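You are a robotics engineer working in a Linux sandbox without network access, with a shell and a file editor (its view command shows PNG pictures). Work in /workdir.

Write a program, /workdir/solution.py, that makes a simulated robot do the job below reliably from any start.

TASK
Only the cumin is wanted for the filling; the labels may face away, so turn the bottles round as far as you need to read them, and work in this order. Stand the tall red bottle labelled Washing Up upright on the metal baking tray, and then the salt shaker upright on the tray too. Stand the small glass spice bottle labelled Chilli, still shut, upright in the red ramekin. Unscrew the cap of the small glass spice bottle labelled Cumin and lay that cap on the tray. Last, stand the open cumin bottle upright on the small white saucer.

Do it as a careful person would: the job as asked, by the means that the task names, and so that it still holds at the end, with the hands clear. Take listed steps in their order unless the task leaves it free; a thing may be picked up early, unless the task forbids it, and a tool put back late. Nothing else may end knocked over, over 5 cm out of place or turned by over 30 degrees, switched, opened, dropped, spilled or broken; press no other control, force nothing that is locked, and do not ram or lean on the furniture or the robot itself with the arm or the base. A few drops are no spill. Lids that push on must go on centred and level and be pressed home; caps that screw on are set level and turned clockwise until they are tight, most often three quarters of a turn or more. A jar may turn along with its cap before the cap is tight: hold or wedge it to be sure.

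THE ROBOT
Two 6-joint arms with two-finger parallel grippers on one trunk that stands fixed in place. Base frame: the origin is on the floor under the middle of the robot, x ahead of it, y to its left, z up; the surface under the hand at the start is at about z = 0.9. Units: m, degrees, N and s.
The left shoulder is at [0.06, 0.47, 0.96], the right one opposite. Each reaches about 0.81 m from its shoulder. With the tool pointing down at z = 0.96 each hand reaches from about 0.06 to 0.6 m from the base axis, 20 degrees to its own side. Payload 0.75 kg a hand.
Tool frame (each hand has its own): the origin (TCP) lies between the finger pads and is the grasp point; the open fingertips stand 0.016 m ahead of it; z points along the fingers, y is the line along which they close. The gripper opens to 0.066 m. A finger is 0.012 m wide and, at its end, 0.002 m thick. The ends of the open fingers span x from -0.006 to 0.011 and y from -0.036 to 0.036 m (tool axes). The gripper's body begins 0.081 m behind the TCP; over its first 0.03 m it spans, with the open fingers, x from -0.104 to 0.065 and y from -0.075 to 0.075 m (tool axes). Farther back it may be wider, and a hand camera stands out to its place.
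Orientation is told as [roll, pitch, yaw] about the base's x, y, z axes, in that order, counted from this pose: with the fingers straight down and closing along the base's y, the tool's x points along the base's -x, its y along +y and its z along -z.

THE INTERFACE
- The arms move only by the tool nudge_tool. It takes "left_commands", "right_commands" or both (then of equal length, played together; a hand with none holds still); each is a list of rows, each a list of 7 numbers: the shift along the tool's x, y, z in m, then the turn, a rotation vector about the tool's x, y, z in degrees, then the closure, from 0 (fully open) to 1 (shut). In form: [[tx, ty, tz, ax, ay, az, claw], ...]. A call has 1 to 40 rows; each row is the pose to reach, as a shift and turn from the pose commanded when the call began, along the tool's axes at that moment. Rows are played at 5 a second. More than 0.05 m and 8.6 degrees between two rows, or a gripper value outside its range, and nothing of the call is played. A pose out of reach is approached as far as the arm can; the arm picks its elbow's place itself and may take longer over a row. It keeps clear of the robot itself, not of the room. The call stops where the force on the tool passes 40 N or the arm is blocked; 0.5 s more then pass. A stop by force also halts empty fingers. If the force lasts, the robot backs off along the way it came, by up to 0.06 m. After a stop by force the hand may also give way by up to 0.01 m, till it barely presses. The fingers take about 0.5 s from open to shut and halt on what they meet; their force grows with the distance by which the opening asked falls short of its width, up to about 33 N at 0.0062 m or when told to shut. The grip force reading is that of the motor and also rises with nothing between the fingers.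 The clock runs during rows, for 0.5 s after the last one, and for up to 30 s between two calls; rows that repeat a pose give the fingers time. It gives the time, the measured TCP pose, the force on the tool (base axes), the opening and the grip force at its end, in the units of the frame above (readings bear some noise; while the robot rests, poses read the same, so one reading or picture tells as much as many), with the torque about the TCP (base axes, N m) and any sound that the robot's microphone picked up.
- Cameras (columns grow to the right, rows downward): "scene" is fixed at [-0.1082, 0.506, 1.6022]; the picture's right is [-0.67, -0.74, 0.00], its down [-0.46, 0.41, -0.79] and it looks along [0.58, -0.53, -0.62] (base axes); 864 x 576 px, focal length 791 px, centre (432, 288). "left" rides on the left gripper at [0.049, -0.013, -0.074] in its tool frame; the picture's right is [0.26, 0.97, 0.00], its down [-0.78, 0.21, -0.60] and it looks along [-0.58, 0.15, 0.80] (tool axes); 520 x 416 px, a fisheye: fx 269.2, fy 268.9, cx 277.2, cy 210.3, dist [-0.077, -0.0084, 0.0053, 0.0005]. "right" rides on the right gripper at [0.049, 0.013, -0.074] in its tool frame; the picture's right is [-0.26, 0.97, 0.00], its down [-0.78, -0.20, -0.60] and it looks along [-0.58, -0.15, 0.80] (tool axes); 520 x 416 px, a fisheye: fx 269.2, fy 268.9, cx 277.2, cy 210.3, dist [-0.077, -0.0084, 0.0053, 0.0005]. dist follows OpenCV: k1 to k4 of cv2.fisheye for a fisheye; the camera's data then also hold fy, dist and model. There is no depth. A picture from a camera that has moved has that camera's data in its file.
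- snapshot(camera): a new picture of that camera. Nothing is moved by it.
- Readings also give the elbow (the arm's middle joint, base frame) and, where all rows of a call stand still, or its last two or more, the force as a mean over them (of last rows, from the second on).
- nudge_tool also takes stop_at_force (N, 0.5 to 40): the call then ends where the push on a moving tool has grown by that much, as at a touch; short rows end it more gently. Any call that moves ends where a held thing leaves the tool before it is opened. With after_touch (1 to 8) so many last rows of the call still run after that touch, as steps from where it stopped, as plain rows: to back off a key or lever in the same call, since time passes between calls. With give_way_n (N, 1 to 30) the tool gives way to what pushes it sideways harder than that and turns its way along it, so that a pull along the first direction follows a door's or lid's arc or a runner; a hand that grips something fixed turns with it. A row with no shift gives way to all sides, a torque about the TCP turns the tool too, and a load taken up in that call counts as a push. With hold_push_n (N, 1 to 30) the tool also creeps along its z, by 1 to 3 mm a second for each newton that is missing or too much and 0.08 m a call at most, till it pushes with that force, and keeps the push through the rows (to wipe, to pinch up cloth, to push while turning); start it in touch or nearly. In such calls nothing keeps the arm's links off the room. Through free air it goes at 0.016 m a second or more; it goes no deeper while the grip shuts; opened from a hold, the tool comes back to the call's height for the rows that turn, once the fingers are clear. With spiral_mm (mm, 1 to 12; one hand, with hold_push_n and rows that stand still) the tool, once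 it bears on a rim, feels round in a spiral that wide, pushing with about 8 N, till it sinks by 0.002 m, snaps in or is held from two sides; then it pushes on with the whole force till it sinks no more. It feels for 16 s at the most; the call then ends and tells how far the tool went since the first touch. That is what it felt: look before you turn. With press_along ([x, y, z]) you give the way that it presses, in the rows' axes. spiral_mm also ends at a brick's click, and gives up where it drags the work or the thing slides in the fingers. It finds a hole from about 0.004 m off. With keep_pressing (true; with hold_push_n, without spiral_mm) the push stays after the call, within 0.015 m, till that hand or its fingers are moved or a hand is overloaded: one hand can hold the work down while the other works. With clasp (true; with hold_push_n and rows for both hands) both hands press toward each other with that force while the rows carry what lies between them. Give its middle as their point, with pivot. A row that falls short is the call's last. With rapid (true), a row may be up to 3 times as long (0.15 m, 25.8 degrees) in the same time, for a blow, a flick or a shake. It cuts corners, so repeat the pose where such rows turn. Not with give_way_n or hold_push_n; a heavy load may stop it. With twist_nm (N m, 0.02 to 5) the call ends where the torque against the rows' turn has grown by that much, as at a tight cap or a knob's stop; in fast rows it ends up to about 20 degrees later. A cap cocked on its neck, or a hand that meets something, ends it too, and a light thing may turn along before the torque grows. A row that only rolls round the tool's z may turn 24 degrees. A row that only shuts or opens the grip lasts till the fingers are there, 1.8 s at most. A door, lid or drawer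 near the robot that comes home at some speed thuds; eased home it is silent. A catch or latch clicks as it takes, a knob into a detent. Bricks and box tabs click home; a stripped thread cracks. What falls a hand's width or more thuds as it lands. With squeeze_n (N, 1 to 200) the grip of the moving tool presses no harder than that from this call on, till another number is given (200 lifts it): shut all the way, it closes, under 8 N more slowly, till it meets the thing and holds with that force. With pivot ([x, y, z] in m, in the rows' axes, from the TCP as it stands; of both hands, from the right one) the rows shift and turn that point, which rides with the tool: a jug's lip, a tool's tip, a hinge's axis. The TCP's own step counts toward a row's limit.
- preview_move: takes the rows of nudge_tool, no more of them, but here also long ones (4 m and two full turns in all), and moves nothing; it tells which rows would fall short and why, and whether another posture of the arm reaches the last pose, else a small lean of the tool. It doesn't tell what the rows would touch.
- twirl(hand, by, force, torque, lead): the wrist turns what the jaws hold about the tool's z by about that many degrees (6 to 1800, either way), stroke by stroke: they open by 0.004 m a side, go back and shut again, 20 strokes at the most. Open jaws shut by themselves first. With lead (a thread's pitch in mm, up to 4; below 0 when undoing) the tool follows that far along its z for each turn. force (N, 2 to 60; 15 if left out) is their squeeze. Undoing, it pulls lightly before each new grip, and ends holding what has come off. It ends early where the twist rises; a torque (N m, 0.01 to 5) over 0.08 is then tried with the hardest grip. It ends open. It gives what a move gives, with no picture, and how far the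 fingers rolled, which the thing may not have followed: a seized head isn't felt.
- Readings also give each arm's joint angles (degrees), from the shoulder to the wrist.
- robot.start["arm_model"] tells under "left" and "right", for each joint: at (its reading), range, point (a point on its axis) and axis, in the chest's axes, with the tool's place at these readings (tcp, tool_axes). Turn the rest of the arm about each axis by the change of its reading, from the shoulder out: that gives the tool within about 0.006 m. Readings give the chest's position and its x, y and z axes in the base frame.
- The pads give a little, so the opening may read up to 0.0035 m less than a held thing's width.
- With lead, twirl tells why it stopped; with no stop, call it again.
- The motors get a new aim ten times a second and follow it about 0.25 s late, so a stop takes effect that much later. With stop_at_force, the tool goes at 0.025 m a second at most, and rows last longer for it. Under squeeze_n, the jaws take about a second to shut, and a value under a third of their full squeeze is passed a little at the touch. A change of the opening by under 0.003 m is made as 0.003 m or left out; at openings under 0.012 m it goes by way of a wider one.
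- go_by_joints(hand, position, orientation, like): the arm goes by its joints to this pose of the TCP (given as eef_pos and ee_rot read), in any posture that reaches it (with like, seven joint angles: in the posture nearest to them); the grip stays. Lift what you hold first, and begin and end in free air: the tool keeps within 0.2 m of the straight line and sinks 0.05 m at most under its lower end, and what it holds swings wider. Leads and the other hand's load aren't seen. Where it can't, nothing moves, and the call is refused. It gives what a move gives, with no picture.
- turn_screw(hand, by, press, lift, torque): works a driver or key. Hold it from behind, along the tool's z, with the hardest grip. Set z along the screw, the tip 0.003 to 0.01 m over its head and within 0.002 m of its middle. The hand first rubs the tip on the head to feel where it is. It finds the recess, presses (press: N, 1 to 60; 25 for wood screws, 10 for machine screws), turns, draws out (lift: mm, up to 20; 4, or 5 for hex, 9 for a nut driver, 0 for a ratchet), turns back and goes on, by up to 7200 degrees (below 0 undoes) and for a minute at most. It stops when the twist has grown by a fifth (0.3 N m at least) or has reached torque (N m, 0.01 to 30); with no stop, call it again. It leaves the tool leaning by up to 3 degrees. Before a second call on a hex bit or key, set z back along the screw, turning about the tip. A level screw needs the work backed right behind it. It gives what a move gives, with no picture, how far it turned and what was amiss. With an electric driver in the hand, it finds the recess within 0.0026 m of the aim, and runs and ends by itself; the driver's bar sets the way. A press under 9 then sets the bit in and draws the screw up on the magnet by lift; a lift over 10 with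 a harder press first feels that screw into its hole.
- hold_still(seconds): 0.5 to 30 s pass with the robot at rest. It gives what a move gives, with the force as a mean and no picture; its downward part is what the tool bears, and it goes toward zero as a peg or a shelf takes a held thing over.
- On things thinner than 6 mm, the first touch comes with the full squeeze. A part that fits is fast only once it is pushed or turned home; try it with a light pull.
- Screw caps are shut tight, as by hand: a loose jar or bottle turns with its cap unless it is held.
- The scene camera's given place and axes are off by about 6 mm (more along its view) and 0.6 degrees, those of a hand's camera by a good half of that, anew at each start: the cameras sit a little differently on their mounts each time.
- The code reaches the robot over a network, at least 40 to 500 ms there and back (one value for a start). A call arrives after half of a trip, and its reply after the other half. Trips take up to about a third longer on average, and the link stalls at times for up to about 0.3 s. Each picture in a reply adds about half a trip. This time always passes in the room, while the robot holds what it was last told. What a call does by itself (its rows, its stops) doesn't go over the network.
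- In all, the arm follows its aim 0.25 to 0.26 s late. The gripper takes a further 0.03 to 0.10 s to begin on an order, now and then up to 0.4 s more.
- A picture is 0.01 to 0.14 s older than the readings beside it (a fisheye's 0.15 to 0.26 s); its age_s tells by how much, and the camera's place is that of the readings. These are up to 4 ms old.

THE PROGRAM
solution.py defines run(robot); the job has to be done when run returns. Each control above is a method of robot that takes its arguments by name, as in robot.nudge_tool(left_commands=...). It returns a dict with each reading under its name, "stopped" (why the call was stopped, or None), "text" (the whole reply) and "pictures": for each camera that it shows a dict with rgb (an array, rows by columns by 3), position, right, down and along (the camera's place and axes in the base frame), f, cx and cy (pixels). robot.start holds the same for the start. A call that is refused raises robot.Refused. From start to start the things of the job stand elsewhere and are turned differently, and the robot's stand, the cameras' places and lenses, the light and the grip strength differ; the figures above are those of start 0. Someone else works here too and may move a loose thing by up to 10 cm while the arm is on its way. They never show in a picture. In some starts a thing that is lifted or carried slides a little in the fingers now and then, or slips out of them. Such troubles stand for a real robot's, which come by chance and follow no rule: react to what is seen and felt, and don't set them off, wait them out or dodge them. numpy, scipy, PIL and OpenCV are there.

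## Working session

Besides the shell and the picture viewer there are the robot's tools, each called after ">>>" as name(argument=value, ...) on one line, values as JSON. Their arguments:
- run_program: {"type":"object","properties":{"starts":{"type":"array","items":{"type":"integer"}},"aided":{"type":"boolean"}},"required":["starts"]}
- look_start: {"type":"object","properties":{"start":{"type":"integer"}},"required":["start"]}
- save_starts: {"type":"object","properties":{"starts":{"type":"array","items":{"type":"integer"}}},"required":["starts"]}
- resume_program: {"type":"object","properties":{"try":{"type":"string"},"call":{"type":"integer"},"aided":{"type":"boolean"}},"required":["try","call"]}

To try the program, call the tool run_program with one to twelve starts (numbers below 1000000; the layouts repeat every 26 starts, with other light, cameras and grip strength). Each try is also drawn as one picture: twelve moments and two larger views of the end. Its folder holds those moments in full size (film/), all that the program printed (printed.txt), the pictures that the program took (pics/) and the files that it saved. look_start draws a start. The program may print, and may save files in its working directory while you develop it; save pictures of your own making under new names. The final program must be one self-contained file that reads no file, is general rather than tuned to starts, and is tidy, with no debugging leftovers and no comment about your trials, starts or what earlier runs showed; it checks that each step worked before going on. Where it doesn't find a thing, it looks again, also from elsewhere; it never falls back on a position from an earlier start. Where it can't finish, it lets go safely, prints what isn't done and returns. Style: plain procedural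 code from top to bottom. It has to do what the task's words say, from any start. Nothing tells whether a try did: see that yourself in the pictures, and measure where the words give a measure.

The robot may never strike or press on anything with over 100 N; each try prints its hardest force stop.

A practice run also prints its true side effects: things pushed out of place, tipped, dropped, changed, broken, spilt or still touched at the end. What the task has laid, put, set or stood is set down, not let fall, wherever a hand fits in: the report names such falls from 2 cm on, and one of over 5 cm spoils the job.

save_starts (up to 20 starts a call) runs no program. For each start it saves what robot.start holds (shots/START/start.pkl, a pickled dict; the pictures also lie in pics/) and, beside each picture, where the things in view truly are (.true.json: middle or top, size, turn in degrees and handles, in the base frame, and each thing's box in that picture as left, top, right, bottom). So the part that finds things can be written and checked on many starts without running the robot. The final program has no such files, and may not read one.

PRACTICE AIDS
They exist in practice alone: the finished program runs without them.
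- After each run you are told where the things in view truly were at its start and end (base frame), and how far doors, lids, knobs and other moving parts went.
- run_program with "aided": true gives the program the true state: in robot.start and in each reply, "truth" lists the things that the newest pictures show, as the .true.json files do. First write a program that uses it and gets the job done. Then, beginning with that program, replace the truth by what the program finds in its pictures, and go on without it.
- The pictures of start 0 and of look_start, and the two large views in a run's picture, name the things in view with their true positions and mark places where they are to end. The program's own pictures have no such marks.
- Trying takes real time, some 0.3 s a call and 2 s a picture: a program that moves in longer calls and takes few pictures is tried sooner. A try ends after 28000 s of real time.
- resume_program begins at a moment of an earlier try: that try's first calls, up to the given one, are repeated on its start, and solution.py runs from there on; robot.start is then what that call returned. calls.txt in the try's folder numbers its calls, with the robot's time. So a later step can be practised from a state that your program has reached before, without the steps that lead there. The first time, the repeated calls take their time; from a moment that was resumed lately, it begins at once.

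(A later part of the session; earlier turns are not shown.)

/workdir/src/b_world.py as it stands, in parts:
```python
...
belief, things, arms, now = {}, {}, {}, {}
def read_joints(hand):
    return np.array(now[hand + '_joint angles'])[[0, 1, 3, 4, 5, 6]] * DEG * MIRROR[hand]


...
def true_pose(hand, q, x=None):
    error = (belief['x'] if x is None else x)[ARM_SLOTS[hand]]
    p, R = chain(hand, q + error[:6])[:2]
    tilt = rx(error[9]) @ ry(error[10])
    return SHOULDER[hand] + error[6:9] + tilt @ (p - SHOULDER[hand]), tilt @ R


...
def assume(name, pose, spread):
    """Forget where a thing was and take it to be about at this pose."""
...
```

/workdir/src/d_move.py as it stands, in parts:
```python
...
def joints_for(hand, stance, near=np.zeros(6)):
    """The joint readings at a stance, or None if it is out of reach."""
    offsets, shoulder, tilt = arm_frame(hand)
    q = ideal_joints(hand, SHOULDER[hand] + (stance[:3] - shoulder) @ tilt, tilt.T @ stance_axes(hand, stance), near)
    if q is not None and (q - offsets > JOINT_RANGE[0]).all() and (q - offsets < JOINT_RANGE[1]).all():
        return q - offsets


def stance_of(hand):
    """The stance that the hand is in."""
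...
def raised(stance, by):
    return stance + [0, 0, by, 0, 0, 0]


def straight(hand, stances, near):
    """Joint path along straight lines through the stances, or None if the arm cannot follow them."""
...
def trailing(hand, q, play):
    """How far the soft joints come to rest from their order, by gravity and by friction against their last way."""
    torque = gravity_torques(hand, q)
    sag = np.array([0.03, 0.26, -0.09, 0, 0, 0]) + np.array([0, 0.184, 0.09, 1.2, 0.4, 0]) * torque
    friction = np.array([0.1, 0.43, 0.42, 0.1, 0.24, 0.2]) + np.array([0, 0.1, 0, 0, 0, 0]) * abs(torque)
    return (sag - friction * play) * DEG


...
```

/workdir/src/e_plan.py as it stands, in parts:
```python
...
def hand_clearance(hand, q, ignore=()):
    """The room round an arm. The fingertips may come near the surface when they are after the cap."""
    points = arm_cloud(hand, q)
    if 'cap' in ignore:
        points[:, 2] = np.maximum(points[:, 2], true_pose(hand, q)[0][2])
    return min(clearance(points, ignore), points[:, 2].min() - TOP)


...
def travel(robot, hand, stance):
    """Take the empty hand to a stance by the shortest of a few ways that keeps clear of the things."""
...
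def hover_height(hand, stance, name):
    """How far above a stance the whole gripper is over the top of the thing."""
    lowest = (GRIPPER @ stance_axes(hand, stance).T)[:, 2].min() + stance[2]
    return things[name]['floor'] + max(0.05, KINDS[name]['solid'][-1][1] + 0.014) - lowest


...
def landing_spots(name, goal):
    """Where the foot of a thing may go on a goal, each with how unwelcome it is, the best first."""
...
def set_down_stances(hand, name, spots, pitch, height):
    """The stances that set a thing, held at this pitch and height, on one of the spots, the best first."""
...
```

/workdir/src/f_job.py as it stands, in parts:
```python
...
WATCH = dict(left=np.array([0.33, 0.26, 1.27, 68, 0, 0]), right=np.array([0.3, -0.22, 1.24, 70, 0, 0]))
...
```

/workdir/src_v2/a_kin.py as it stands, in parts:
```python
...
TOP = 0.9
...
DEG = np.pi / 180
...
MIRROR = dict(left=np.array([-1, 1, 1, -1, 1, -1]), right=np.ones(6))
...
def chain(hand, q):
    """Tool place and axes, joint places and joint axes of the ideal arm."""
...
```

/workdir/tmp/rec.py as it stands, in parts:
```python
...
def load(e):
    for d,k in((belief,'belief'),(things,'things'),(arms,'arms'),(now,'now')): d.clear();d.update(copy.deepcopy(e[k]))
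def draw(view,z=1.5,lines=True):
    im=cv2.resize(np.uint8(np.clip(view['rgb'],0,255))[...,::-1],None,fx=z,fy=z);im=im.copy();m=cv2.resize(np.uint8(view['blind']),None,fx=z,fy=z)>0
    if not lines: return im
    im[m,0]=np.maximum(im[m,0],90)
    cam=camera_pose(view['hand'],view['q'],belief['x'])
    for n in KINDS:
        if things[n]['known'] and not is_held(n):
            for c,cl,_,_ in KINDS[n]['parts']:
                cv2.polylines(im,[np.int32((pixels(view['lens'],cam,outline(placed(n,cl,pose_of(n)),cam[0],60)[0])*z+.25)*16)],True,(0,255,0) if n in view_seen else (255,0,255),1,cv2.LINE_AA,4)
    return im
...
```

>>> run_program(starts=[105,118,122,123,125,126,136,140,142,146,148,154])

```text
start 105: the program ran to its end; ended at 679 s after 312 calls; force stops 0; side effects: none; picture: runs/013_start105/film.png
truly, at the start (base frame, m): washing-up liquid middle [0.44, 0.339, 1.012], turned -53.0 degrees; baking tray middle [0.66, 0.23, 0.909], turned -90.0 degrees; salt shaker middle [0.38, 0.21, 0.944], turned 90.0 degrees; spice jar middle [0.351, 0.145, 0.95], turned 93.0 degrees; ramekin middle [0.58, -0.05, 0.923], turned -90.0 degrees; spice jar middle [0.471, 0.181, 0.95], turned 41.0 degrees; saucer middle [0.43, -0.11, 0.91], turned -90.0 degrees; dough scrap middle [0.602, -0.595, 0.904]; dough round middle [0.624, -0.554, 0.906]; round dough cutter middle [0.652, -0.482, 0.925], turned -83.0 degrees; dough round middle [0.634, -0.614, 0.905]
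truly, at the end (base frame, m): washing-up liquid middle [0.693, 0.251, 1.016], turned -54.0 degrees; baking tray middle [0.66, 0.23, 0.909], turned -90.0 degrees; salt shaker middle [0.613, 0.113, 0.948], turned 136.0 degrees; spice jar middle [0.58, -0.049, 0.958], turned 66.0 degrees; ramekin middle [0.58, -0.05, 0.923], turned -90.0 degrees; spice jar middle [0.43, -0.107, 0.956], turned -1.0 degrees; saucer middle [0.43, -0.11, 0.91], turned -90.0 degrees; lid middle [0.58, -0.049, 1.002], turned 66.0 degrees
truly, parts that move: cooker oven dial turns from 0 (shut) to 260 (open) degrees: 0 at the start, 0 to 0 on the way, 0 at the end; top left chest drawer slides from 0 (shut) to 475 (open) mm: 0 at the start, 0 to 0 on the way, 0 at the end; cooker front right knob turns from 180 (shut) to 0 (open) degrees: 180 at the start, 180 to 180 on the way, 180 at the end; second left chest drawer slides from 0 (shut) to 475 (open) mm: 0 at the start, 0 to 0 on the way, 0 at the end; cooker back right knob turns from 180 (shut) to 0 (open) degrees: 180 at the start, 180 to 180 on the way, 180 at the end

start 118: the program ran to its end; ended at 645 s after 291 calls; force stops 0; side effects: none; picture: runs/013_start118/film.png
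truly, at the start (base frame, m): washing-up liquid middle [0.422, 0.374, 1.012], turned -148.0 degrees; baking tray middle [0.71, 0.23, 0.909], turned -90.0 degrees; salt shaker middle [0.43, 0.21, 0.944], turned 90.0 degrees; spice jar middle [0.335, -0.061, 0.95], turned -43.0 degrees; ramekin middle [0.63, -0.05, 0.923], turned -90.0 degrees; spice jar middle [0.533, 0.202, 0.95], turned -179.0 degrees; saucer middle [0.48, -0.11, 0.91], turned -90.0 degrees; lid middle [0.335, -0.061, 0.994], turned -43.0 degrees; dough scrap middle [0.652, -0.595, 0.904]
truly, at the end (base frame, m): washing-up liquid middle [0.704, 0.254, 1.016], turned -153.0 degrees; baking tray middle [0.71, 0.23, 0.909], turned -90.0 degrees; salt shaker middle [0.659, 0.091, 0.948], turned 93.0 degrees; spice jar middle [0.631, -0.05, 0.958], turned -63.0 degrees; ramekin middle [0.63, -0.05, 0.923], turned -90.0 degrees; spice jar middle [0.481, -0.11, 0.956], turned 145.0 degrees; saucer middle [0.48, -0.11, 0.91], turned -90.0 degrees; lid middle [0.631, -0.05, 1.002], turned -63.0 degrees
truly, parts that move: cooker oven dial turns from 0 (shut) to 260 (open) degrees: 0 at the start, 0 to 0 on the way, 0 at the end; top left chest drawer slides from 0 (shut) to 475 (open) mm: 0 at the start, 0 to 0 on the way, 0 at the end; second left chest drawer slides from 0 (shut) to 475 (open) mm: 0 at the start, 0 to 0 on the way, 0 at the end; cooker front right knob turns from 180 (shut) to 0 (open) degrees: 180 at the start, 180 to 180 on the way, 180 at the end; cooker back right knob turns from 180 (shut) to 0 (open) degrees: 180 at the start, 180 to 180 on the way, 180 at the end

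start 122: the program ran to its end; ended at 648 s after 286 calls; force stops 0; side effects: none; picture: runs/013_start122/film.png
truly, at the start (base frame, m): washing-up liquid middle [0.516, 0.336, 1.012], turned -16.0 degrees; baking tray middle [0.71, 0.18, 0.909], turned -90.0 degrees; salt shaker middle [0.43, 0.16, 0.944], turned 90.0 degrees; spice jar middle [0.411, -0.045, 0.95], turned -79.0 degrees; ramekin middle [0.63, -0.1, 0.923], turned -90.0 degrees; spice jar middle [0.523, 0.144, 0.95], turned -56.0 degrees; saucer middle [0.48, -0.16, 0.91], turned -90.0 degrees; lid middle [0.411, -0.045, 0.994], turned -79.0 degrees; lid middle [0.523, 0.144, 0.994], turned -56.0 degrees
truly, at the end (base frame, m): washing-up liquid middle [0.704, 0.229, 1.016], turned -21.0 degrees; baking tray middle [0.71, 0.18, 0.909], turned -90.0 degrees; salt shaker middle [0.659, 0.079, 0.948], turned 95.0 degrees; spice jar middle [0.633, -0.096, 0.958], turned -97.0 degrees; ramekin middle [0.63, -0.1, 0.923], turned -90.0 degrees; spice jar middle [0.481, -0.161, 0.956], turned -91.0 degrees; saucer middle [0.48, -0.16, 0.91], turned -90.0 degrees; lid middle [0.633, -0.096, 1.002], turned -97.0 degrees
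truly, parts that move: cooker oven dial turns from 0 (shut) to 260 (open) degrees: 0 at the start, 0 to 0 on the way, 0 at the end; top left chest drawer slides from 0 (shut) to 475 (open) mm: 0 at the start, 0 to 0 on the way, 0 at the end; cooker front right knob turns from 180 (shut) to 0 (open) degrees: 180 at the start, 180 to 180 on the way, 180 at the end; second left chest drawer slides from 0 (shut) to 475 (open) mm: 0 at the start, 0 to 0 on the way, 0 at the end; cooker back right knob turns from 180 (shut) to 0 (open) degrees: 180 at the start, 180 to 180 on the way, 180 at the end

start 123: the program ran to its end; ended at 599 s after 279 calls; force stops 0; side effects: none; picture: runs/013_start123/film.png
truly, at the start (base frame, m): washing-up liquid middle [0.49, 0.301, 1.012], turned 69.0 degrees; baking tray middle [0.71, 0.18, 0.909], turned -90.0 degrees; salt shaker middle [0.43, 0.16, 0.944], turned 90.0 degrees; spice jar middle [0.499, 0.026, 0.95], turned 43.0 degrees; ramekin middle [0.63, -0.1, 0.923], turned -90.0 degrees; spice jar middle [0.515, 0.112, 0.95], turned 74.0 degrees; saucer middle [0.48, -0.16, 0.91], turned -90.0 degrees; lid middle [0.499, 0.026, 0.994], turned 43.0 degrees; lid middle [0.515, 0.112, 0.994], turned 74.0 degrees
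truly, at the end (base frame, m): washing-up liquid middle [0.724, 0.223, 1.016], turned 70.0 degrees; baking tray middle [0.71, 0.18, 0.909], turned -90.0 degrees; salt shaker middle [0.619, 0.16, 0.948], turned 81.0 degrees; spice jar middle [0.633, -0.1, 0.958], turned 26.0 degrees; ramekin middle [0.63, -0.1, 0.923], turned -90.0 degrees; spice jar middle [0.48, -0.158, 0.956], turned 42.0 degrees; saucer middle [0.48, -0.16, 0.91], turned -90.0 degrees; lid middle [0.633, -0.1, 1.002], turned 26.0 degrees
truly, parts that move: cooker oven dial turns from 0 (shut) to 260 (open) degrees: 0 at the start, 0 to 0 on the way, 0 at the end; top left chest drawer slides from 0 (shut) to 475 (open) mm: 0 at the start, 0 to 0 on the way, 0 at the end; cooker front right knob turns from 180 (shut) to 0 (open) degrees: 180 at the start, 180 to 180 on the way, 180 at the end; second left chest drawer slides from 0 (shut) to 475 (open) mm: 0 at the start, 0 to 0 on the way, 0 at the end; cooker back right knob turns from 180 (shut) to 0 (open) degrees: 180 at the start, 180 to 180 on the way, 180 at the end

start 125: the program ran to its end; ended at 556 s after 252 calls; force stops 0; side effects: none; picture: runs/013_start125/film.png
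truly, at the start (base frame, m): washing-up liquid middle [0.433, 0.365, 1.012], turned 131.0 degrees; baking tray middle [0.71, 0.28, 0.909], turned -90.0 degrees; salt shaker middle [0.43, 0.26, 0.944], turned 90.0 degrees; spice jar middle [0.404, 0.098, 0.95], turned 46.0 degrees; ramekin middle [0.63, 0.0, 0.923], turned -90.0 degrees; spice jar middle [0.411, 0.194, 0.95], turned 167.0 degrees; saucer middle [0.48, -0.06, 0.91], turned -90.0 degrees; lid middle [0.411, 0.194, 0.994], turned 167.0 degrees; lid middle [0.404, 0.098, 0.994], turned 46.0 degrees; top left chest drawer middle [0.548, 0.225, 0.78], slid to 0.0 (shut 0.0, open 0.475); dough scrap middle [0.652, -0.545, 0.904]
truly, at the end (base frame, m): washing-up liquid middle [0.721, 0.302, 1.016], turned 129.0 degrees; baking tray middle [0.71, 0.28, 0.909], turned -90.0 degrees; salt shaker middle [0.64, 0.201, 0.948], turned 135.0 degrees; spice jar middle [0.631, 0.001, 0.958], turned 26.0 degrees; ramekin middle [0.63, 0.0, 0.923], turned -90.0 degrees; spice jar middle [0.481, -0.058, 0.956], turned 155.0 degrees; saucer middle [0.48, -0.06, 0.91], turned -90.0 degrees
truly, parts that move: top left chest drawer slides from 0 (shut) to 475 (open) mm: 0 at the start, 0 to 0 on the way, 0 at the end; cooker oven dial turns from 0 (shut) to 260 (open) degrees: 0 at the start, 0 to 0 on the way, 0 at the end; second left chest drawer slides from 0 (shut) to 475 (open) mm: 0 at the start, 0 to 0 on the way, 0 at the end; cooker front right knob turns from 180 (shut) to 0 (open) degrees: 180 at the start, 180 to 180 on the way, 180 at the end; cooker back right knob turns from 180 (shut) to 0 (open) degrees: 180 at the start, 180 to 180 on the way, 180 at the end

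start 126: the program ran to its end; ended at 830 s after 323 calls; force stops 0; side effects: none; picture: runs/013_start126/film.png
truly, at the start (base frame, m): washing-up liquid middle [0.338, 0.307, 1.012], turned -67.0 degrees; baking tray middle [0.66, 0.23, 0.909], turned -90.0 degrees; salt shaker middle [0.38, 0.21, 0.944], turned 90.0 degrees; spice jar middle [0.3, 0.069, 0.95], turned -68.0 degrees; ramekin middle [0.58, -0.05, 0.923], turned -90.0 degrees; spice jar middle [0.471, 0.022, 0.95], turned -81.0 degrees; saucer middle [0.43, -0.11, 0.91], turned -90.0 degrees; lid middle [0.3, 0.069, 0.994], turned -68.0 degrees; lid middle [0.471, 0.022, 0.994], turned -81.0 degrees; top left chest drawer middle [0.498, 0.175, 0.78], slid to 0.0 (shut 0.0, open 0.475)
truly, at the end (base frame, m): washing-up liquid middle [0.688, 0.251, 1.016], turned -56.0 degrees; baking tray middle [0.66, 0.23, 0.909], turned -90.0 degrees; salt shaker middle [0.589, 0.151, 0.948], turned 96.0 degrees; spice jar middle [0.583, -0.047, 0.958], turned -94.0 degrees; ramekin middle [0.58, -0.05, 0.923], turned -90.0 degrees; spice jar middle [0.431, -0.107, 0.956], turned -74.0 degrees; saucer middle [0.43, -0.11, 0.91], turned -90.0 degrees; lid middle [0.583, -0.047, 1.002], turned -94.0 degrees
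truly, parts that move: top left chest drawer slides from 0 (shut) to 475 (open) mm: 0 at the start, 0 to 0 on the way, 0 at the end; cooker oven dial turns from 0 (shut) to 260 (open) degrees: 0 at the start, 0 to 0 on the way, 0 at the end; second left chest drawer slides from 0 (shut) to 475 (open) mm: 0 at the start, 0 to 0 on the way, 0 at the end; cooker front right knob turns from 180 (shut) to 0 (open) degrees: 180 at the start, 180 to 180 on the way, 180 at the end

start 136: the program ran to its end; ended at 557 s after 250 calls; force stops 0; side effects: none; picture: runs/013_start136/film.png
truly, at the start (base frame, m): washing-up liquid middle [0.429, 0.378, 1.012], turned 78.0 degrees; baking tray middle [0.66, 0.23, 0.909], turned -90.0 degrees; salt shaker middle [0.38, 0.21, 0.944], turned 90.0 degrees; spice jar middle [0.297, -0.057, 0.95], turned -45.0 degrees; ramekin middle [0.58, -0.05, 0.923], turned -90.0 degrees; spice jar middle [0.355, 0.074, 0.95], turned -82.0 degrees; saucer middle [0.43, -0.11, 0.91], turned -90.0 degrees; lid middle [0.297, -0.057, 0.994], turned -44.0 degrees; lid middle [0.355, 0.074, 0.994], turned -82.0 degrees
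truly, at the end (base frame, m): washing-up liquid middle [0.692, 0.252, 1.016], turned 73.0 degrees; baking tray middle [0.66, 0.23, 0.909], turned -90.0 degrees; salt shaker middle [0.591, 0.151, 0.948], turned 97.0 degrees; spice jar middle [0.579, -0.047, 0.958], turned -65.0 degrees; ramekin middle [0.58, -0.05, 0.923], turned -90.0 degrees; spice jar middle [0.43, -0.108, 0.956], turned -87.0 degrees; saucer middle [0.43, -0.11, 0.91], turned -90.0 degrees; lid middle [0.579, -0.047, 1.002], turned -65.0 degrees
truly, parts that move: cooker oven dial turns from 0 (shut) to 260 (open) degrees: 0 at the start, 0 to 0 on the way, 0 at the end; top left chest drawer slides from 0 (shut) to 475 (open) mm: 0 at the start, 0 to 0 on the way, 0 at the end; cooker front right knob turns from 180 (shut) to 0 (open) degrees: 180 at the start, 180 to 180 on the way, 180 at the end; second left chest drawer slides from 0 (shut) to 475 (open) mm: 0 at the start, 0 to 0 on the way, 0 at the end

start 140: the program ran to its end; ended at 581 s after 248 calls; force stops 0; side effects: none; picture: runs/013_start140/film.png
truly, at the start (base frame, m): washing-up liquid middle [0.46, 0.34, 1.012], turned -106.0 degrees; baking tray middle [0.66, 0.23, 0.909], turned -90.0 degrees; salt shaker middle [0.38, 0.21, 0.944], turned 90.0 degrees; spice jar middle [0.317, -0.068, 0.95], turned -161.0 degrees; ramekin middle [0.58, -0.05, 0.923], turned -90.0 degrees; spice jar middle [0.386, 0.121, 0.95], turned -68.0 degrees; saucer middle [0.43, -0.11, 0.91], turned -90.0 degrees; dough scrap middle [0.602, -0.595, 0.904]; dough round middle [0.624, -0.554, 0.906]; round dough cutter middle [0.652, -0.482, 0.925], turned -83.0 degrees; lid middle [0.317, -0.068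, 0.994], turned -161.0 degrees; dough round middle [0.634, -0.614, 0.905]
truly, at the end (base frame, m): washing-up liquid middle [0.693, 0.248, 1.016], turned -108.0 degrees; baking tray middle [0.66, 0.23, 0.909], turned -90.0 degrees; salt shaker middle [0.591, 0.15, 0.948], turned 98.0 degrees; spice jar middle [0.581, -0.048, 0.958], turned -179.0 degrees; ramekin middle [0.58, -0.05, 0.923], turned -90.0 degrees; spice jar middle [0.427, -0.108, 0.956], turned -74.0 degrees; saucer middle [0.43, -0.11, 0.91], turned -90.0 degrees; lid middle [0.581, -0.048, 1.002], turned -179.0 degrees; lid middle [0.592, 0.33, 0.913], turned -22.0 degrees
truly, parts that move: cooker oven dial turns from 0 (shut) to 260 (open) degrees: 0 at the start, 0 to 0 on the way, 0 at the end; top left chest drawer slides from 0 (shut) to 475 (open) mm: 0 at the start, 0 to 0 on the way, 0 at the end; cooker front right knob turns from 180 (shut) to 0 (open) degrees: 180 at the start, 180 to 180 on the way, 180 at the end; second left chest drawer slides from 0 (shut) to 475 (open) mm: 0 at the start, 0 to 0 on the way, 0 at the end

start 142: the program ran to its end; ended at 636 s after 296 calls; force stops 0; side effects: none; picture: runs/013_start142/film.png
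truly, at the start (base frame, m): washing-up liquid middle [0.342, 0.201, 1.012], turned 66.0 degrees; baking tray middle [0.71, 0.18, 0.909], turned -90.0 degrees; salt shaker middle [0.43, 0.16, 0.944], turned 90.0 degrees; spice jar middle [0.368, -0.007, 0.95], turned -51.0 degrees; ramekin middle [0.63, -0.1, 0.923], turned -90.0 degrees; spice jar middle [0.523, 0.165, 0.95], turned 73.0 degrees; saucer middle [0.48, -0.16, 0.91], turned -90.0 degrees; lid middle [0.368, -0.007, 0.994], turned -51.0 degrees; lid middle [0.523, 0.165, 0.994], turned 73.0 degrees
truly, at the end (base frame, m): washing-up liquid middle [0.723, 0.221, 1.016], turned 89.0 degrees; baking tray middle [0.71, 0.18, 0.909], turned -90.0 degrees; salt shaker middle [0.659, 0.102, 0.948], turned 98.0 degrees; spice jar middle [0.629, -0.099, 0.958], turned -74.0 degrees; ramekin middle [0.63, -0.1, 0.923], turned -90.0 degrees; spice jar middle [0.481, -0.159, 0.956], turned 42.0 degrees; saucer middle [0.48, -0.16, 0.91], turned -90.0 degrees; lid middle [0.629, -0.099, 1.002], turned -74.0 degrees
truly, parts that move: top left chest drawer slides from 0 (shut) to 475 (open) mm: 0 at the start, 0 to 0 on the way, 0 at the end; cooker oven dial turns from 0 (shut) to 260 (open) degrees: 0 at the start, 0 to 0 on the way, 0 at the end; second left chest drawer slides from 0 (shut) to 475 (open) mm: 0 at the start, 0 to 0 on the way, 0 at the end; cooker front right knob turns from 180 (shut) to 0 (open) degrees: 180 at the start, 180 to 180 on the way, 180 at the end

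start 146: the program ran to its end; ended at 622 s after 248 calls; force stops 0; side effects: none; picture: runs/013_start146/film.png
truly, at the start (base frame, m): washing-up liquid middle [0.427, 0.293, 1.012], turned -39.0 degrees; baking tray middle [0.66, 0.23, 0.909], turned -90.0 degrees; salt shaker middle [0.38, 0.21, 0.944], turned 90.0 degrees; spice jar middle [0.433, 0.014, 0.95], turned 180.0 degrees; ramekin middle [0.58, -0.05, 0.923], turned -90.0 degrees; spice jar middle [0.42, 0.146, 0.95], turned -138.0 degrees; saucer middle [0.43, -0.11, 0.91], turned -90.0 degrees; dough scrap middle [0.602, -0.595, 0.904]; dough round middle [0.624, -0.554, 0.906]; round dough cutter middle [0.652, -0.482, 0.925], turned -83.0 degrees; dough round middle [0.634, -0.614, 0.905]
truly, at the end (base frame, m): washing-up liquid middle [0.694, 0.249, 1.016], turned -33.0 degrees; baking tray middle [0.66, 0.23, 0.909], turned -90.0 degrees; salt shaker middle [0.59, 0.152, 0.948], turned 97.0 degrees; spice jar middle [0.58, -0.046, 0.958], turned 166.0 degrees; ramekin middle [0.58, -0.05, 0.923], turned -90.0 degrees; spice jar middle [0.429, -0.108, 0.956], turned -158.0 degrees; saucer middle [0.43, -0.11, 0.91], turned -90.0 degrees; lid middle [0.58, -0.046, 1.002], turned 166.0 degrees
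truly, parts that move: top left chest drawer slides from 0 (shut) to 475 (open) mm: 0 at the start, 0 to 0 on the way, 0 at the end; cooker oven dial turns from 0 (shut) to 260 (open) degrees: 0 at the start, 0 to 0 on the way, 0 at the end; second left chest drawer slides from 0 (shut) to 475 (open) mm: 0 at the start, 0 to 0 on the way, 0 at the end; cooker front right knob turns from 180 (shut) to 0 (open) degrees: 180 at the start, 180 to 180 on the way, 180 at the end; cooker back right knob turns from 180 (shut) to 0 (open) degrees: 180 at the start, 180 to 180 on the way, 180 at the end

start 148: the program ran to its end; ended at 755 s after 369 calls; force stops 0; side effects: none; picture: runs/013_start148/film.png
truly, at the start (base frame, m): washing-up liquid middle [0.516, 0.336, 1.012], turned -15.0 degrees; baking tray middle [0.71, 0.18, 0.909], turned -90.0 degrees; salt shaker middle [0.43, 0.16, 0.944], turned 90.0 degrees; spice jar middle [0.411, -0.045, 0.95], turned -79.0 degrees; ramekin middle [0.63, -0.1, 0.923], turned -90.0 degrees; spice jar middle [0.523, 0.144, 0.95], turned -56.0 degrees; saucer middle [0.48, -0.16, 0.91], turned -90.0 degrees; lid middle [0.411, -0.045, 0.994], turned -79.0 degrees; lid middle [0.523, 0.144, 0.994], turned -56.0 degrees
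truly, at the end (base frame, m): washing-up liquid middle [0.701, 0.2, 1.016], turned -20.0 degrees; baking tray middle [0.71, 0.179, 0.909], turned -90.0 degrees; salt shaker middle [0.637, 0.041, 0.948], turned 92.0 degrees; spice jar middle [0.632, -0.097, 0.958], turned -97.0 degrees; ramekin middle [0.63, -0.1, 0.923], turned -90.0 degrees; spice jar middle [0.483, -0.161, 0.956], turned -62.0 degrees; saucer middle [0.48, -0.16, 0.91], turned -90.0 degrees; lid middle [0.632, -0.097, 1.002], turned -97.0 degrees
truly, parts that move: cooker oven dial turns from 0 (shut) to 260 (open) degrees: 0 at the start, 0 to 0 on the way, 0 at the end; top left chest drawer slides from 0 (shut) to 475 (open) mm: 0 at the start, 0 to 0 on the way, 0 at the end; cooker front right knob turns from 180 (shut) to 0 (open) degrees: 180 at the start, 180 to 180 on the way, 180 at the end; second left chest drawer slides from 0 (shut) to 475 (open) mm: 0 at the start, 0 to 0 on the way, 0 at the end

start 154: the program ran to its end; ended at 604 s after 281 calls; force stops 0; side effects: none; picture: runs/013_start154/film.png
truly, at the start (base frame, m): washing-up liquid middle [0.461, 0.364, 1.012], turned 7.0 degrees; baking tray middle [0.66, 0.23, 0.909], turned -90.0 degrees; salt shaker middle [0.38, 0.21, 0.944], turned 90.0 degrees; spice jar middle [0.313, 0.147, 0.95], turned 18.0 degrees; ramekin middle [0.58, -0.05, 0.923], turned -90.0 degrees; spice jar middle [0.438, 0.127, 0.95], turned 107.0 degrees; saucer middle [0.43, -0.11, 0.91], turned -90.0 degrees; dough scrap middle [0.602, -0.595, 0.904]; dough round middle [0.624, -0.554, 0.906]; round dough cutter middle [0.652, -0.482, 0.925], turned -83.0 degrees; dough round middle [0.634, -0.614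, 0.905]
truly, at the end (base frame, m): washing-up liquid middle [0.693, 0.247, 1.016], turned 3.0 degrees; baking tray middle [0.66, 0.23, 0.909], turned -90.0 degrees; salt shaker middle [0.61, 0.153, 0.948], turned 117.0 degrees; spice jar middle [0.579, -0.047, 0.958], turned -10.0 degrees; ramekin middle [0.58, -0.05, 0.923], turned -90.0 degrees; spice jar middle [0.43, -0.106, 0.956], turned 89.0 degrees; saucer middle [0.43, -0.11, 0.91], turned -90.0 degrees; lid middle [0.579, -0.047, 1.002], turned -10.0 degrees; lid middle [0.593, 0.329, 0.913], turned 137.0 degrees
truly, parts that move: cooker oven dial turns from 0 (shut) to 260 (open) degrees: 0 at the start, 0 to 0 on the way, 0 at the end; top left chest drawer slides from 0 (shut) to 475 (open) mm: 0 at the start, 0 to 0 on the way, 0 at the end; cooker front right knob turns from 180 (shut) to 0 (open) degrees: 180 at the start, 180 to 180 on the way, 180 at the end; second left chest drawer slides from 0 (shut) to 475 (open) mm: 0 at the start, 0 to 0 on the way, 0 at the end; cooker back right knob turns from 180 (shut) to 0 (open) degrees: 180 at the start, 180 to 180 on the way, 180 at the end
```

```bash
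cd /workdir; python tmp/sm.py 013; grep -H . runs/013*/printed.txt | head
```

```text
start105 S5 | 60 bottle>tra l w29.3 s0(1.0) CUT@85 left stopped in row 6 (left hand): the held thing left the tool; the c NO WAY@85 S3 | 108 bottle>tra l w29.3 s0(1.0) s0(0.99) v1.2 | 169 salt>tra l w36.5 l36.1 s2(0.79) s2(0.69) v-0.2 S4 | 249 chilli>ram r w41.3 s0(0.99) c40.0 s0(0.84) v-2.7 S5 | 339 cumin>cou l w41.0 s0(1.0) s0(0.98) v-1.7 S3 w39.8 | 426 HOLD39.8 p0.5 p9.7 c37.6 v-3.3 | 576 jar>sau l w41.0 s0(0.99) s0(0.9) v-0.8 S5
start118 S5 | 60 bottle>tra l w28.2 s0(0.99) s0(0.96) v1.3 | 124 salt>tra l w36.4 s0(0.96) s0(0.92) v-0.5 S5 | 216 chilli>ram r w41.1 s0(0.99) s0(0.95) v-3.2 S5 | 308 cumin>cou l w42.2 s0(0.99) s0(0.93) v-0.7 S3 w41.1 | 398 HOLD41.1 p0.1 p9.9 c37.1 v-2.8 | 548 jar>sau r w40.8 s0(1.0) s0(0.98) v-0.2 T-0.001 S5
start122 S5 | 63 bottle>tra l w28.9 s0(0.99) s0(0.99) v2. S3 | 144 salt>tra l w36.5 s0(0.95) s0(0.88) v-2.7 S4 | 227 chilli>ram r w41.3 s0(0.99) c41.0 s0(0.95) v-2.3 S5 | 316 cumin>cou l w41.0 s0(0.98) s0(0.93) v-1.3 S3 w40.8 | 404 HOLD40.8 p0.3 p10.6 c37.5 v2.9 | 554 jar>sau r w40.8 s0(0.99) s0(0.94) v0.1 S5
start123 S5 | 60 bottle>tra l w28.9 s0(1.0) s0(0.99) v1.4 | 127 salt>tra l w35.1 s0(0.93) s0(0.86) v-0.4 S3 | 200 chilli>ram r w41.6 s0(0.98) s0(0.95) v-0.7 S5 | 285 cumin>cou l w41.6 s0(0.99) s0(0.96) v-0.8 S3 w39.4 | 370 HOLD39.4 p0.9 p7.3 c37.3 v-0.6 | 515 jar>sau r w40.8 s0(0.99) s0(0.96) v-0.8 T-0.009 S5
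start125 S5 | 58 bottle>tra l w28.4 l28.1 s0(0.99) s0(0.98) v1.8 S3 | 134 salt>tra l w36.7 s0(0.76) s0(0.61) v-2.8 S3 | 205 chilli>ram r w41.0 s0(0.99) s0(0.94) v-0.6 S5 w40.8 | 307 HOLD40.8 p0.4 p9.4 c37.3 v-0.2 S3 | 466 jar>sau l w41.6 s0(1.0) s0(0.8) v-0.3 S5
start126 S5 | 71 bottle>tra l w28.8 s0(1.0) s0(0.98) v0.8 S3 | 157 salt>tra l w36.7 s0(0.95) c36.3 s1(0.85) v0.5 S3 | 236 chilli>ram r w41.1 s0(0.98) CUT@265 right stopped in row 5 (right hand): the held thing left the tool; the NO WAY@265 | 282 chilli>ram r w41.4 s0(0.98) c41.1 s2(0.92) v0.6 S5 | 392 cumin>cou l w42.2 s0(0.96) s0(0.94) v0.9 S3 w40.0 | 494 HOLD40.0 p0.5 p10.8 c37.4 v0. | 668 jar>sau l w41.4 l32.1 SLID@699 s24(0.76) v31.4 T-0.002 | 720 jar>sau l w40.9 s0(1.0) s0(0.84) v-1. S5
start136 S5 | 62 bottle>tra l w28.9 s0(0.99) s0(0.97) v1.4 S3 | 136 salt>tra l w36.6 s0(0.94) s0(0.89) v-2.5 S4 | 212 chilli>ram r w41.1 s0(0.97) s0(0.93) v-0.8 S4 w39.6 | 316 HOLD39.6 p-0.3 p6.5 c37.7 v-2.4 | 467 jar>sau l w41.1 s0(0.98) s0(0.87) v0.4 S5
start140 S5 | 66 bottle>tra l w29.5 s0(1.0) s0(0.99) v-0.2 S3 | 140 salt>tra l w36.5 s0(0.93) s0(0.86) v-0.8 S4 | 219 chilli>ram r w41.3 s0(0.97) s0(0.93) v-2.5 S5 w39.5 | 330 HOLD39.5 p-1.3 p10.3 c37.2 v2.5 S3 | 493 jar>sau l w41.0 s0(0.99) s0(0.81) v0.4 S4
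start142 S5 | 59 bottle>tra l w28.6 l28.3 s0(0.99) s0(0.92) v2.2 | 125 salt>tra l w36.1 s0(0.99) s0(0.95) v-2. S4 | 206 chilli>ram r w41.2 s0(0.97) s0(0.94) v-1.8 S5 | 299 cumin>cou l w40.9 s0(1.0) s0(0.93) v-0.1 T-0.001 S3 w40.0 | 384 HOLD40.0 p0.4 p8.7 c37.2 v-2.6 S3 | 546 jar>sau r w41.2 s0(0.97) s0(0.91) v-0.2 S5
start146 S5 | 69 bottle>tra l w29.4 s0(1.0) s0(0.98) v0.5 | 145 salt>tra l w36.4 s0(0.93) c36.6 s0(0.88) v-3.2 S4 | 235 chilli>ram r w41.6 s0(0.98) s0(0.98) v-0.7 S4 w39.6 | 346 HOLD39.6 p-0.1 p9.1 c37.2 v0. S3 | 521 jar>sau l w41.2 s0(1.0) s0(0.81) v-1.5 S4
start148 S5 | 59 bottle>tra l w28.8 s0(0.99) NO WAY@83 s0(0.99) v-0.2 | 110 bottle>tra l w28.0 l27.8 s0(0.99) NO WAY@134 s0(0.99) v0.2 | 161 bottle>tra l w27.2 s0(0.98) NO WAY@183 s0(0.98) v-0.1 | 210 bottle>tra l w27.5 s0(0.99) c26.7 s0(0.95) v3.2 | 276 salt>tra l w36.2 s0(0.94) s0(0.89) v-2.9 S4 | 355 chilli>ram r w41.5 s0(0.97) s0(0.95) v0.5 S5 | 435 cumin>cou l w41.3 s0(0.99) s0(0.93) v-1.3 S3 w40.0 | 521 HOLD40.0 p-0.7 p8.7 c36.5 v-5.6 S3 | 676 jar>sau r w41.0 s0(1.0) s0(0.95) v-0.1 T-0.009 S5
start154 S5 | 59 bottle>tra l w28.9 s0(0.99) s0(0.97) v-1. | 120 salt>tra l w36.1 s0(0.91) c35.7 s3(0.68) v0.5 S4 | 195 chilli>ram r w41.0 s0(0.99) s0(0.88) v-1.2 S5 | 279 cumin>cou l w42.2 s0(1.0) s0(0.99) v-1.3 S3 w39.5 | 366 HOLD39.5 p-1.0 p11.5 c37.6 v-5.3 S3 | 523 jar>sau l w40.7 s0(1.0) s0(0.84) v0.6 S4
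```

View /workdir/runs/013_start148/film.png

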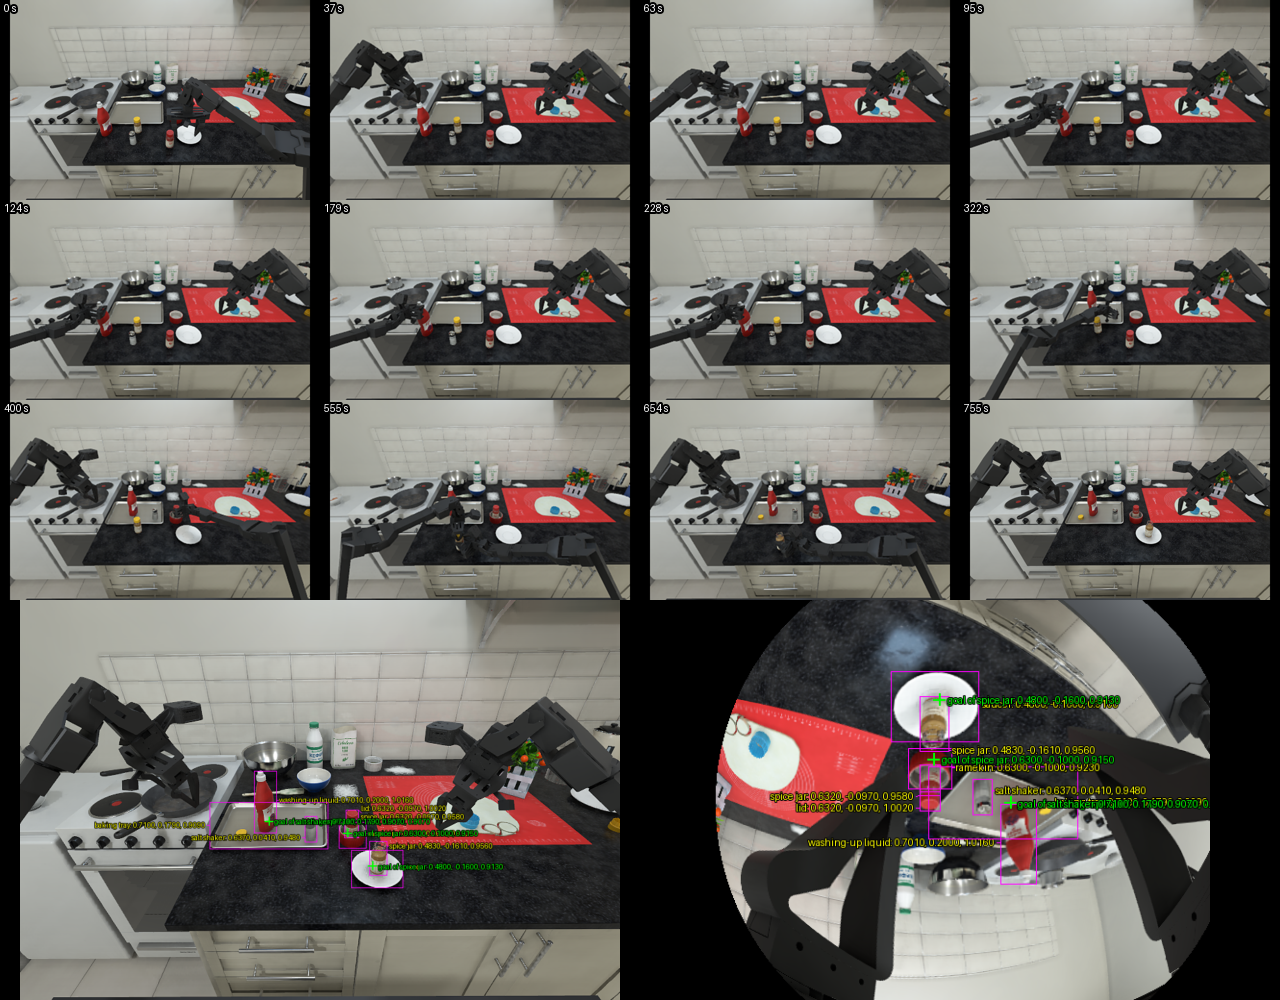

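```bash
cd /workdir; sed -n 14,32p runs/013_start148/log.txt | cut -c1-200; grep -n -B6 -A2 "travel.* -0.009" runs/013_start148/log.txt | cut -c1-200; cat > tmp/dbg.py <<'E'
import sys; sys.path.insert(0,'/workdir/tmp')
from rec import *
D=pickle.load(open('/workdir/runs/013_start148/rec.pkl','rb'))
load(D[7]);h='left';print(stance_of(h),read_joints(h)/DEG)
for c,end in set_down_stances(h,'bottle',landing_spots('bottle','tray'),10,arms[h]['holds']['height'])[:6]:
    print(c,end,joints_for(h,end)/DEG,joints_for(h,raised(end,.05))/DEG)
    near=read_joints(h)
    for s in np.linspace(stance_of(h),raised(end,.05),12):
        q=joints_for(h,s,near);print('   ',None if q is None else q/DEG);near=near if q is None else q
    break
E
python tmp/dbg.py
```

```text
55 travel right [0.3, -0.22, 1.24, 70.0, 0.0, 0.0] 0.17
59 SURVEY 5 missing []
59 PLAN bottle tray 1.55 left [0.517, 0.341, 1.1, 10.0, 0.0, 0.0]
59 travel left [0.484, 0.35, 1.19, 50.0, 0.0, 0.0] 0.037
64 look#5 l cum 1.00/1.0 s1 | sau 0.03/0.1 X | bot 0.78/1.0 s1 | ram 0.99/1.0 s1 | tra 0.97/0.7 s0
64 travel left [0.516, 0.341, 1.19, 10.0, 0.0, 0.0] 0.029
70 settled left 1 [-0.5  0.3  0.7]
73 settled left 0 [-0.6  1.2 -0.2]
78 closed left bottle 0.0288 31.7
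79 face#6 l 
82 lifted 0.0288
83 face#7 l 
83 slide 0 0.99 0.99 0.0288
83 NO WAY
84 face#8 l 
84 slide 0 0.99 0.99 0.0288
88   down [-0.   1.2  6.1] [0.8, 1.5, 2.4] 0.0288
90   down [-0.1  0.1  3.1] [1.8, 2.2, 2.8] 0.0288
92   down [-0.2 -0.6  0.2] [-0.1, 0.1, 4.7] 0.0288
262-707 slide 0 0.95 0.95 0.041
263-712   down [ 0.8 -1.5 11.1] [1.7, 1.4, 5.5] 0.041
264-714   down [ 0.1 -1.   7.1] [0.8, -0.1, 2.8] 0.041
265-715   down [ 0.8 -1.2  1.4] [2.5, 0.0, 5.9] 0.041
266-717   down [0.3 0.8 0.1] [-0.6, 1.8, 5.2] 0.041
267-719   down [ 0.3  0.1 -0.1] [2.4, 2.3, 8.9] 0.041
268:722 travel right [0.3, -0.22, 1.24, 70.0, 0.0, 0.0] -0.009
269-729 look#72 l cap 1.00/1.0 s0 | jar 0.65/0.4 s0 | sau 0.87/0.5 s0 | bot 0.85/0.7 s0 | ram 0.62/0.4 s0 | chi 0.23/0.7 G0.30/0.9(0.78,-0.31) X | tra 0.99/0.8 s0 | sal 0.85/0.9 s3
270-730 look#73 r cap 0.98/1.0 s1 | jar 0.90/1.0 s4 | sau 0.89/1.0 s1 | bot 0.96/1.0 s0 | ram 0.70/0.5 s0 | chi 1.00/0.7 s0 | tra 0.82/0.7 s0 | sal -0.02/0.7 G0.68/0.9(0.62,0.02) X
[ 0.517  0.342  1.121 11.748  0.248 -0.057] [-14.  -11.2 121.1  -8.5  -7.3   0.8]
0.48730403161692853 [ 0.718  0.227  1.103 10.     0.     0.   ] [-18.565  32.355  65.755  -5.607   2.751  -1.921] [-18.522  31.628  57.415  -5.607  11.819  -1.921]
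    [-14.  -11.2 121.1  -8.5  -7.3   0.8]
    [-14.577  -7.586 116.891  -8.311  -6.862   0.631]
    [-15.109  -4.016 112.49   -8.207  -6.188   0.548]
    [-15.602  -0.466 107.88   -8.197  -5.287   0.557]
    [-16.06    3.09  103.04   -8.324  -4.161   0.702]
    [-16.485   6.68   97.938  -8.733  -2.808   1.129]
    [-16.882  10.335  92.533 -10.12   -1.218   2.531]
    [-17.253  14.094  86.764 -34.689   0.606  27.116]
    [-17.601  18.007  80.546  -2.738   2.787  -4.822]
    [-17.927  22.147  73.751  -4.787   5.282  -2.761]
    [-18.233  26.622  66.168  -5.364   8.231  -2.173]
    [-18.522  31.628  57.415  -5.607  11.819  -1.921]
```

```bash
cd /workdir; cat > tmp/dbg.py <<'E'
import sys; sys.path.insert(0,'/workdir/tmp')
from rec import *
out={}
for d in sorted(glob.glob('/workdir/runs/013*')):
    D=pickle.load(open(d+'/rec.pkl','rb'))
    for a,b in zip(D,D[1:]):
        if a['seen'] is None and b['seen'] is None and 'picture' not in a['arms'][a['hand']]['holds']:
            h=a['hand'];load(a);s0=stance_of(h);load(b);s1=stance_of(h);q=read_joints(h)
            un=(q-trailing(h,q,arms[h]['play'])-arms[h]['order'])/DEG
            _,R,pl,ax=chain(h,q);arm=chain(h,q)[0]-pl;tq=9.81*(arm[:,0]*ax[:,1]-arm[:,1]*ax[:,0])
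            out.setdefault(arms[h]['holds']['name'],[]).append(np.r_[(s1-s0)[2]*1e3,(s1-s0)[3],un[[1,2,4]],tq[[1,2,4]]*[.184,.09,.4]])
for k,v in out.items(): print(k,len(v),np.mean(v,0),np.std(v,0)[:5])
E
python tmp/dbg.py
```

```text
bottle 16 [24.434  1.708  0.794  0.378  0.473  0.767  0.423  0.74 ] [1.532 0.189 0.127 0.147 0.197]
salt 12 [33.836  0.454  0.189  0.003  0.211  0.787  0.353  0.473] [0.9   0.21  0.106 0.119 0.163]
chilli 13 [31.972  0.46   0.235  0.036  0.141  1.052  0.393  0.675] [1.966 0.284 0.19  0.191 0.141]
cumin 8 [31.789  0.524  0.179  0.057  0.13   0.995  0.383  0.667] [0.806 0.246 0.107 0.122 0.176]
jar 13 [32.118  0.518  0.148  0.057  0.131  1.     0.386  0.67 ] [1.142 0.226 0.127 0.102 0.18 ]
```

```bash
cd /workdir; cat > tmp/dbg.py <<'E'
import sys; sys.path.insert(0,'/workdir/tmp')
from rec import *
exec(open('/workdir/src/f_job.py').read())
D=pickle.load(open('/workdir/runs/013_start148/rec.pkl','rb'))
def setq(hand,st):
    q=joints_for(hand,st)/MIRROR[hand]/DEG;now[hand+'_joint angles']=[q[0],q[1],0,*q[2:]]
load(D[71]);h='right';st=stance_of(h);st[2]=TOP+.007+arms[h]['holds']['height'];arms[h]['holds']=None;assume('jar',np.r_[st[:2],0],.01);setq(h,st)
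print(st,hover_height(h,st,'jar'))
up=raised(st,hover_height(h,st,'jar'));print(straight(h,[st,up],read_joints(h)) is None);setq(h,up)
def follow(r,h,path): print([(int(hand_clearance(h,q)*1e3),*np.int32(true_pose(h,q)[0]*1e3)) for q in path][:8])
travel(None,h,WATCH[h])
E
python tmp/dbg.py | sed 's/np.int32//g'; grep -n -A8 "^ *3[0-9][0-9] 71[79]" runs/013_start148/calls.txt | cut -c1-150 | tail -8
```

```text
[ 0.478 -0.149  0.968 30.338  0.033  0.207] 0.07080674846131596
False
travel right [0.3, -0.22, 1.24, 70.0, 0.0, 0.0] 0.006
348-348 718.8 s nudge_tool
349-349 721.7 s nudge_tool
350-350 728.0 s nudge_tool
351-351 729.1 s hold_still
352-352 729.1 s snapshot
353-353 730.5 s hold_still
354-354 730.6 s snapshot
355-355 732.1 s hold_stillTraceback (most recent call last):
  File "/workdir/tmp/dbg.py", line 11, in <module>
    travel(None,h,WATCH[h])
    ~~~~~~^^^^^^^^^^^^^^^^^
  File "<string>", line 786, in travel
  File "<string>", line 666, in follow
  File "<string>", line 635, in send
AttributeError: 'NoneType' object has no attribute 'nudge_tool'
```

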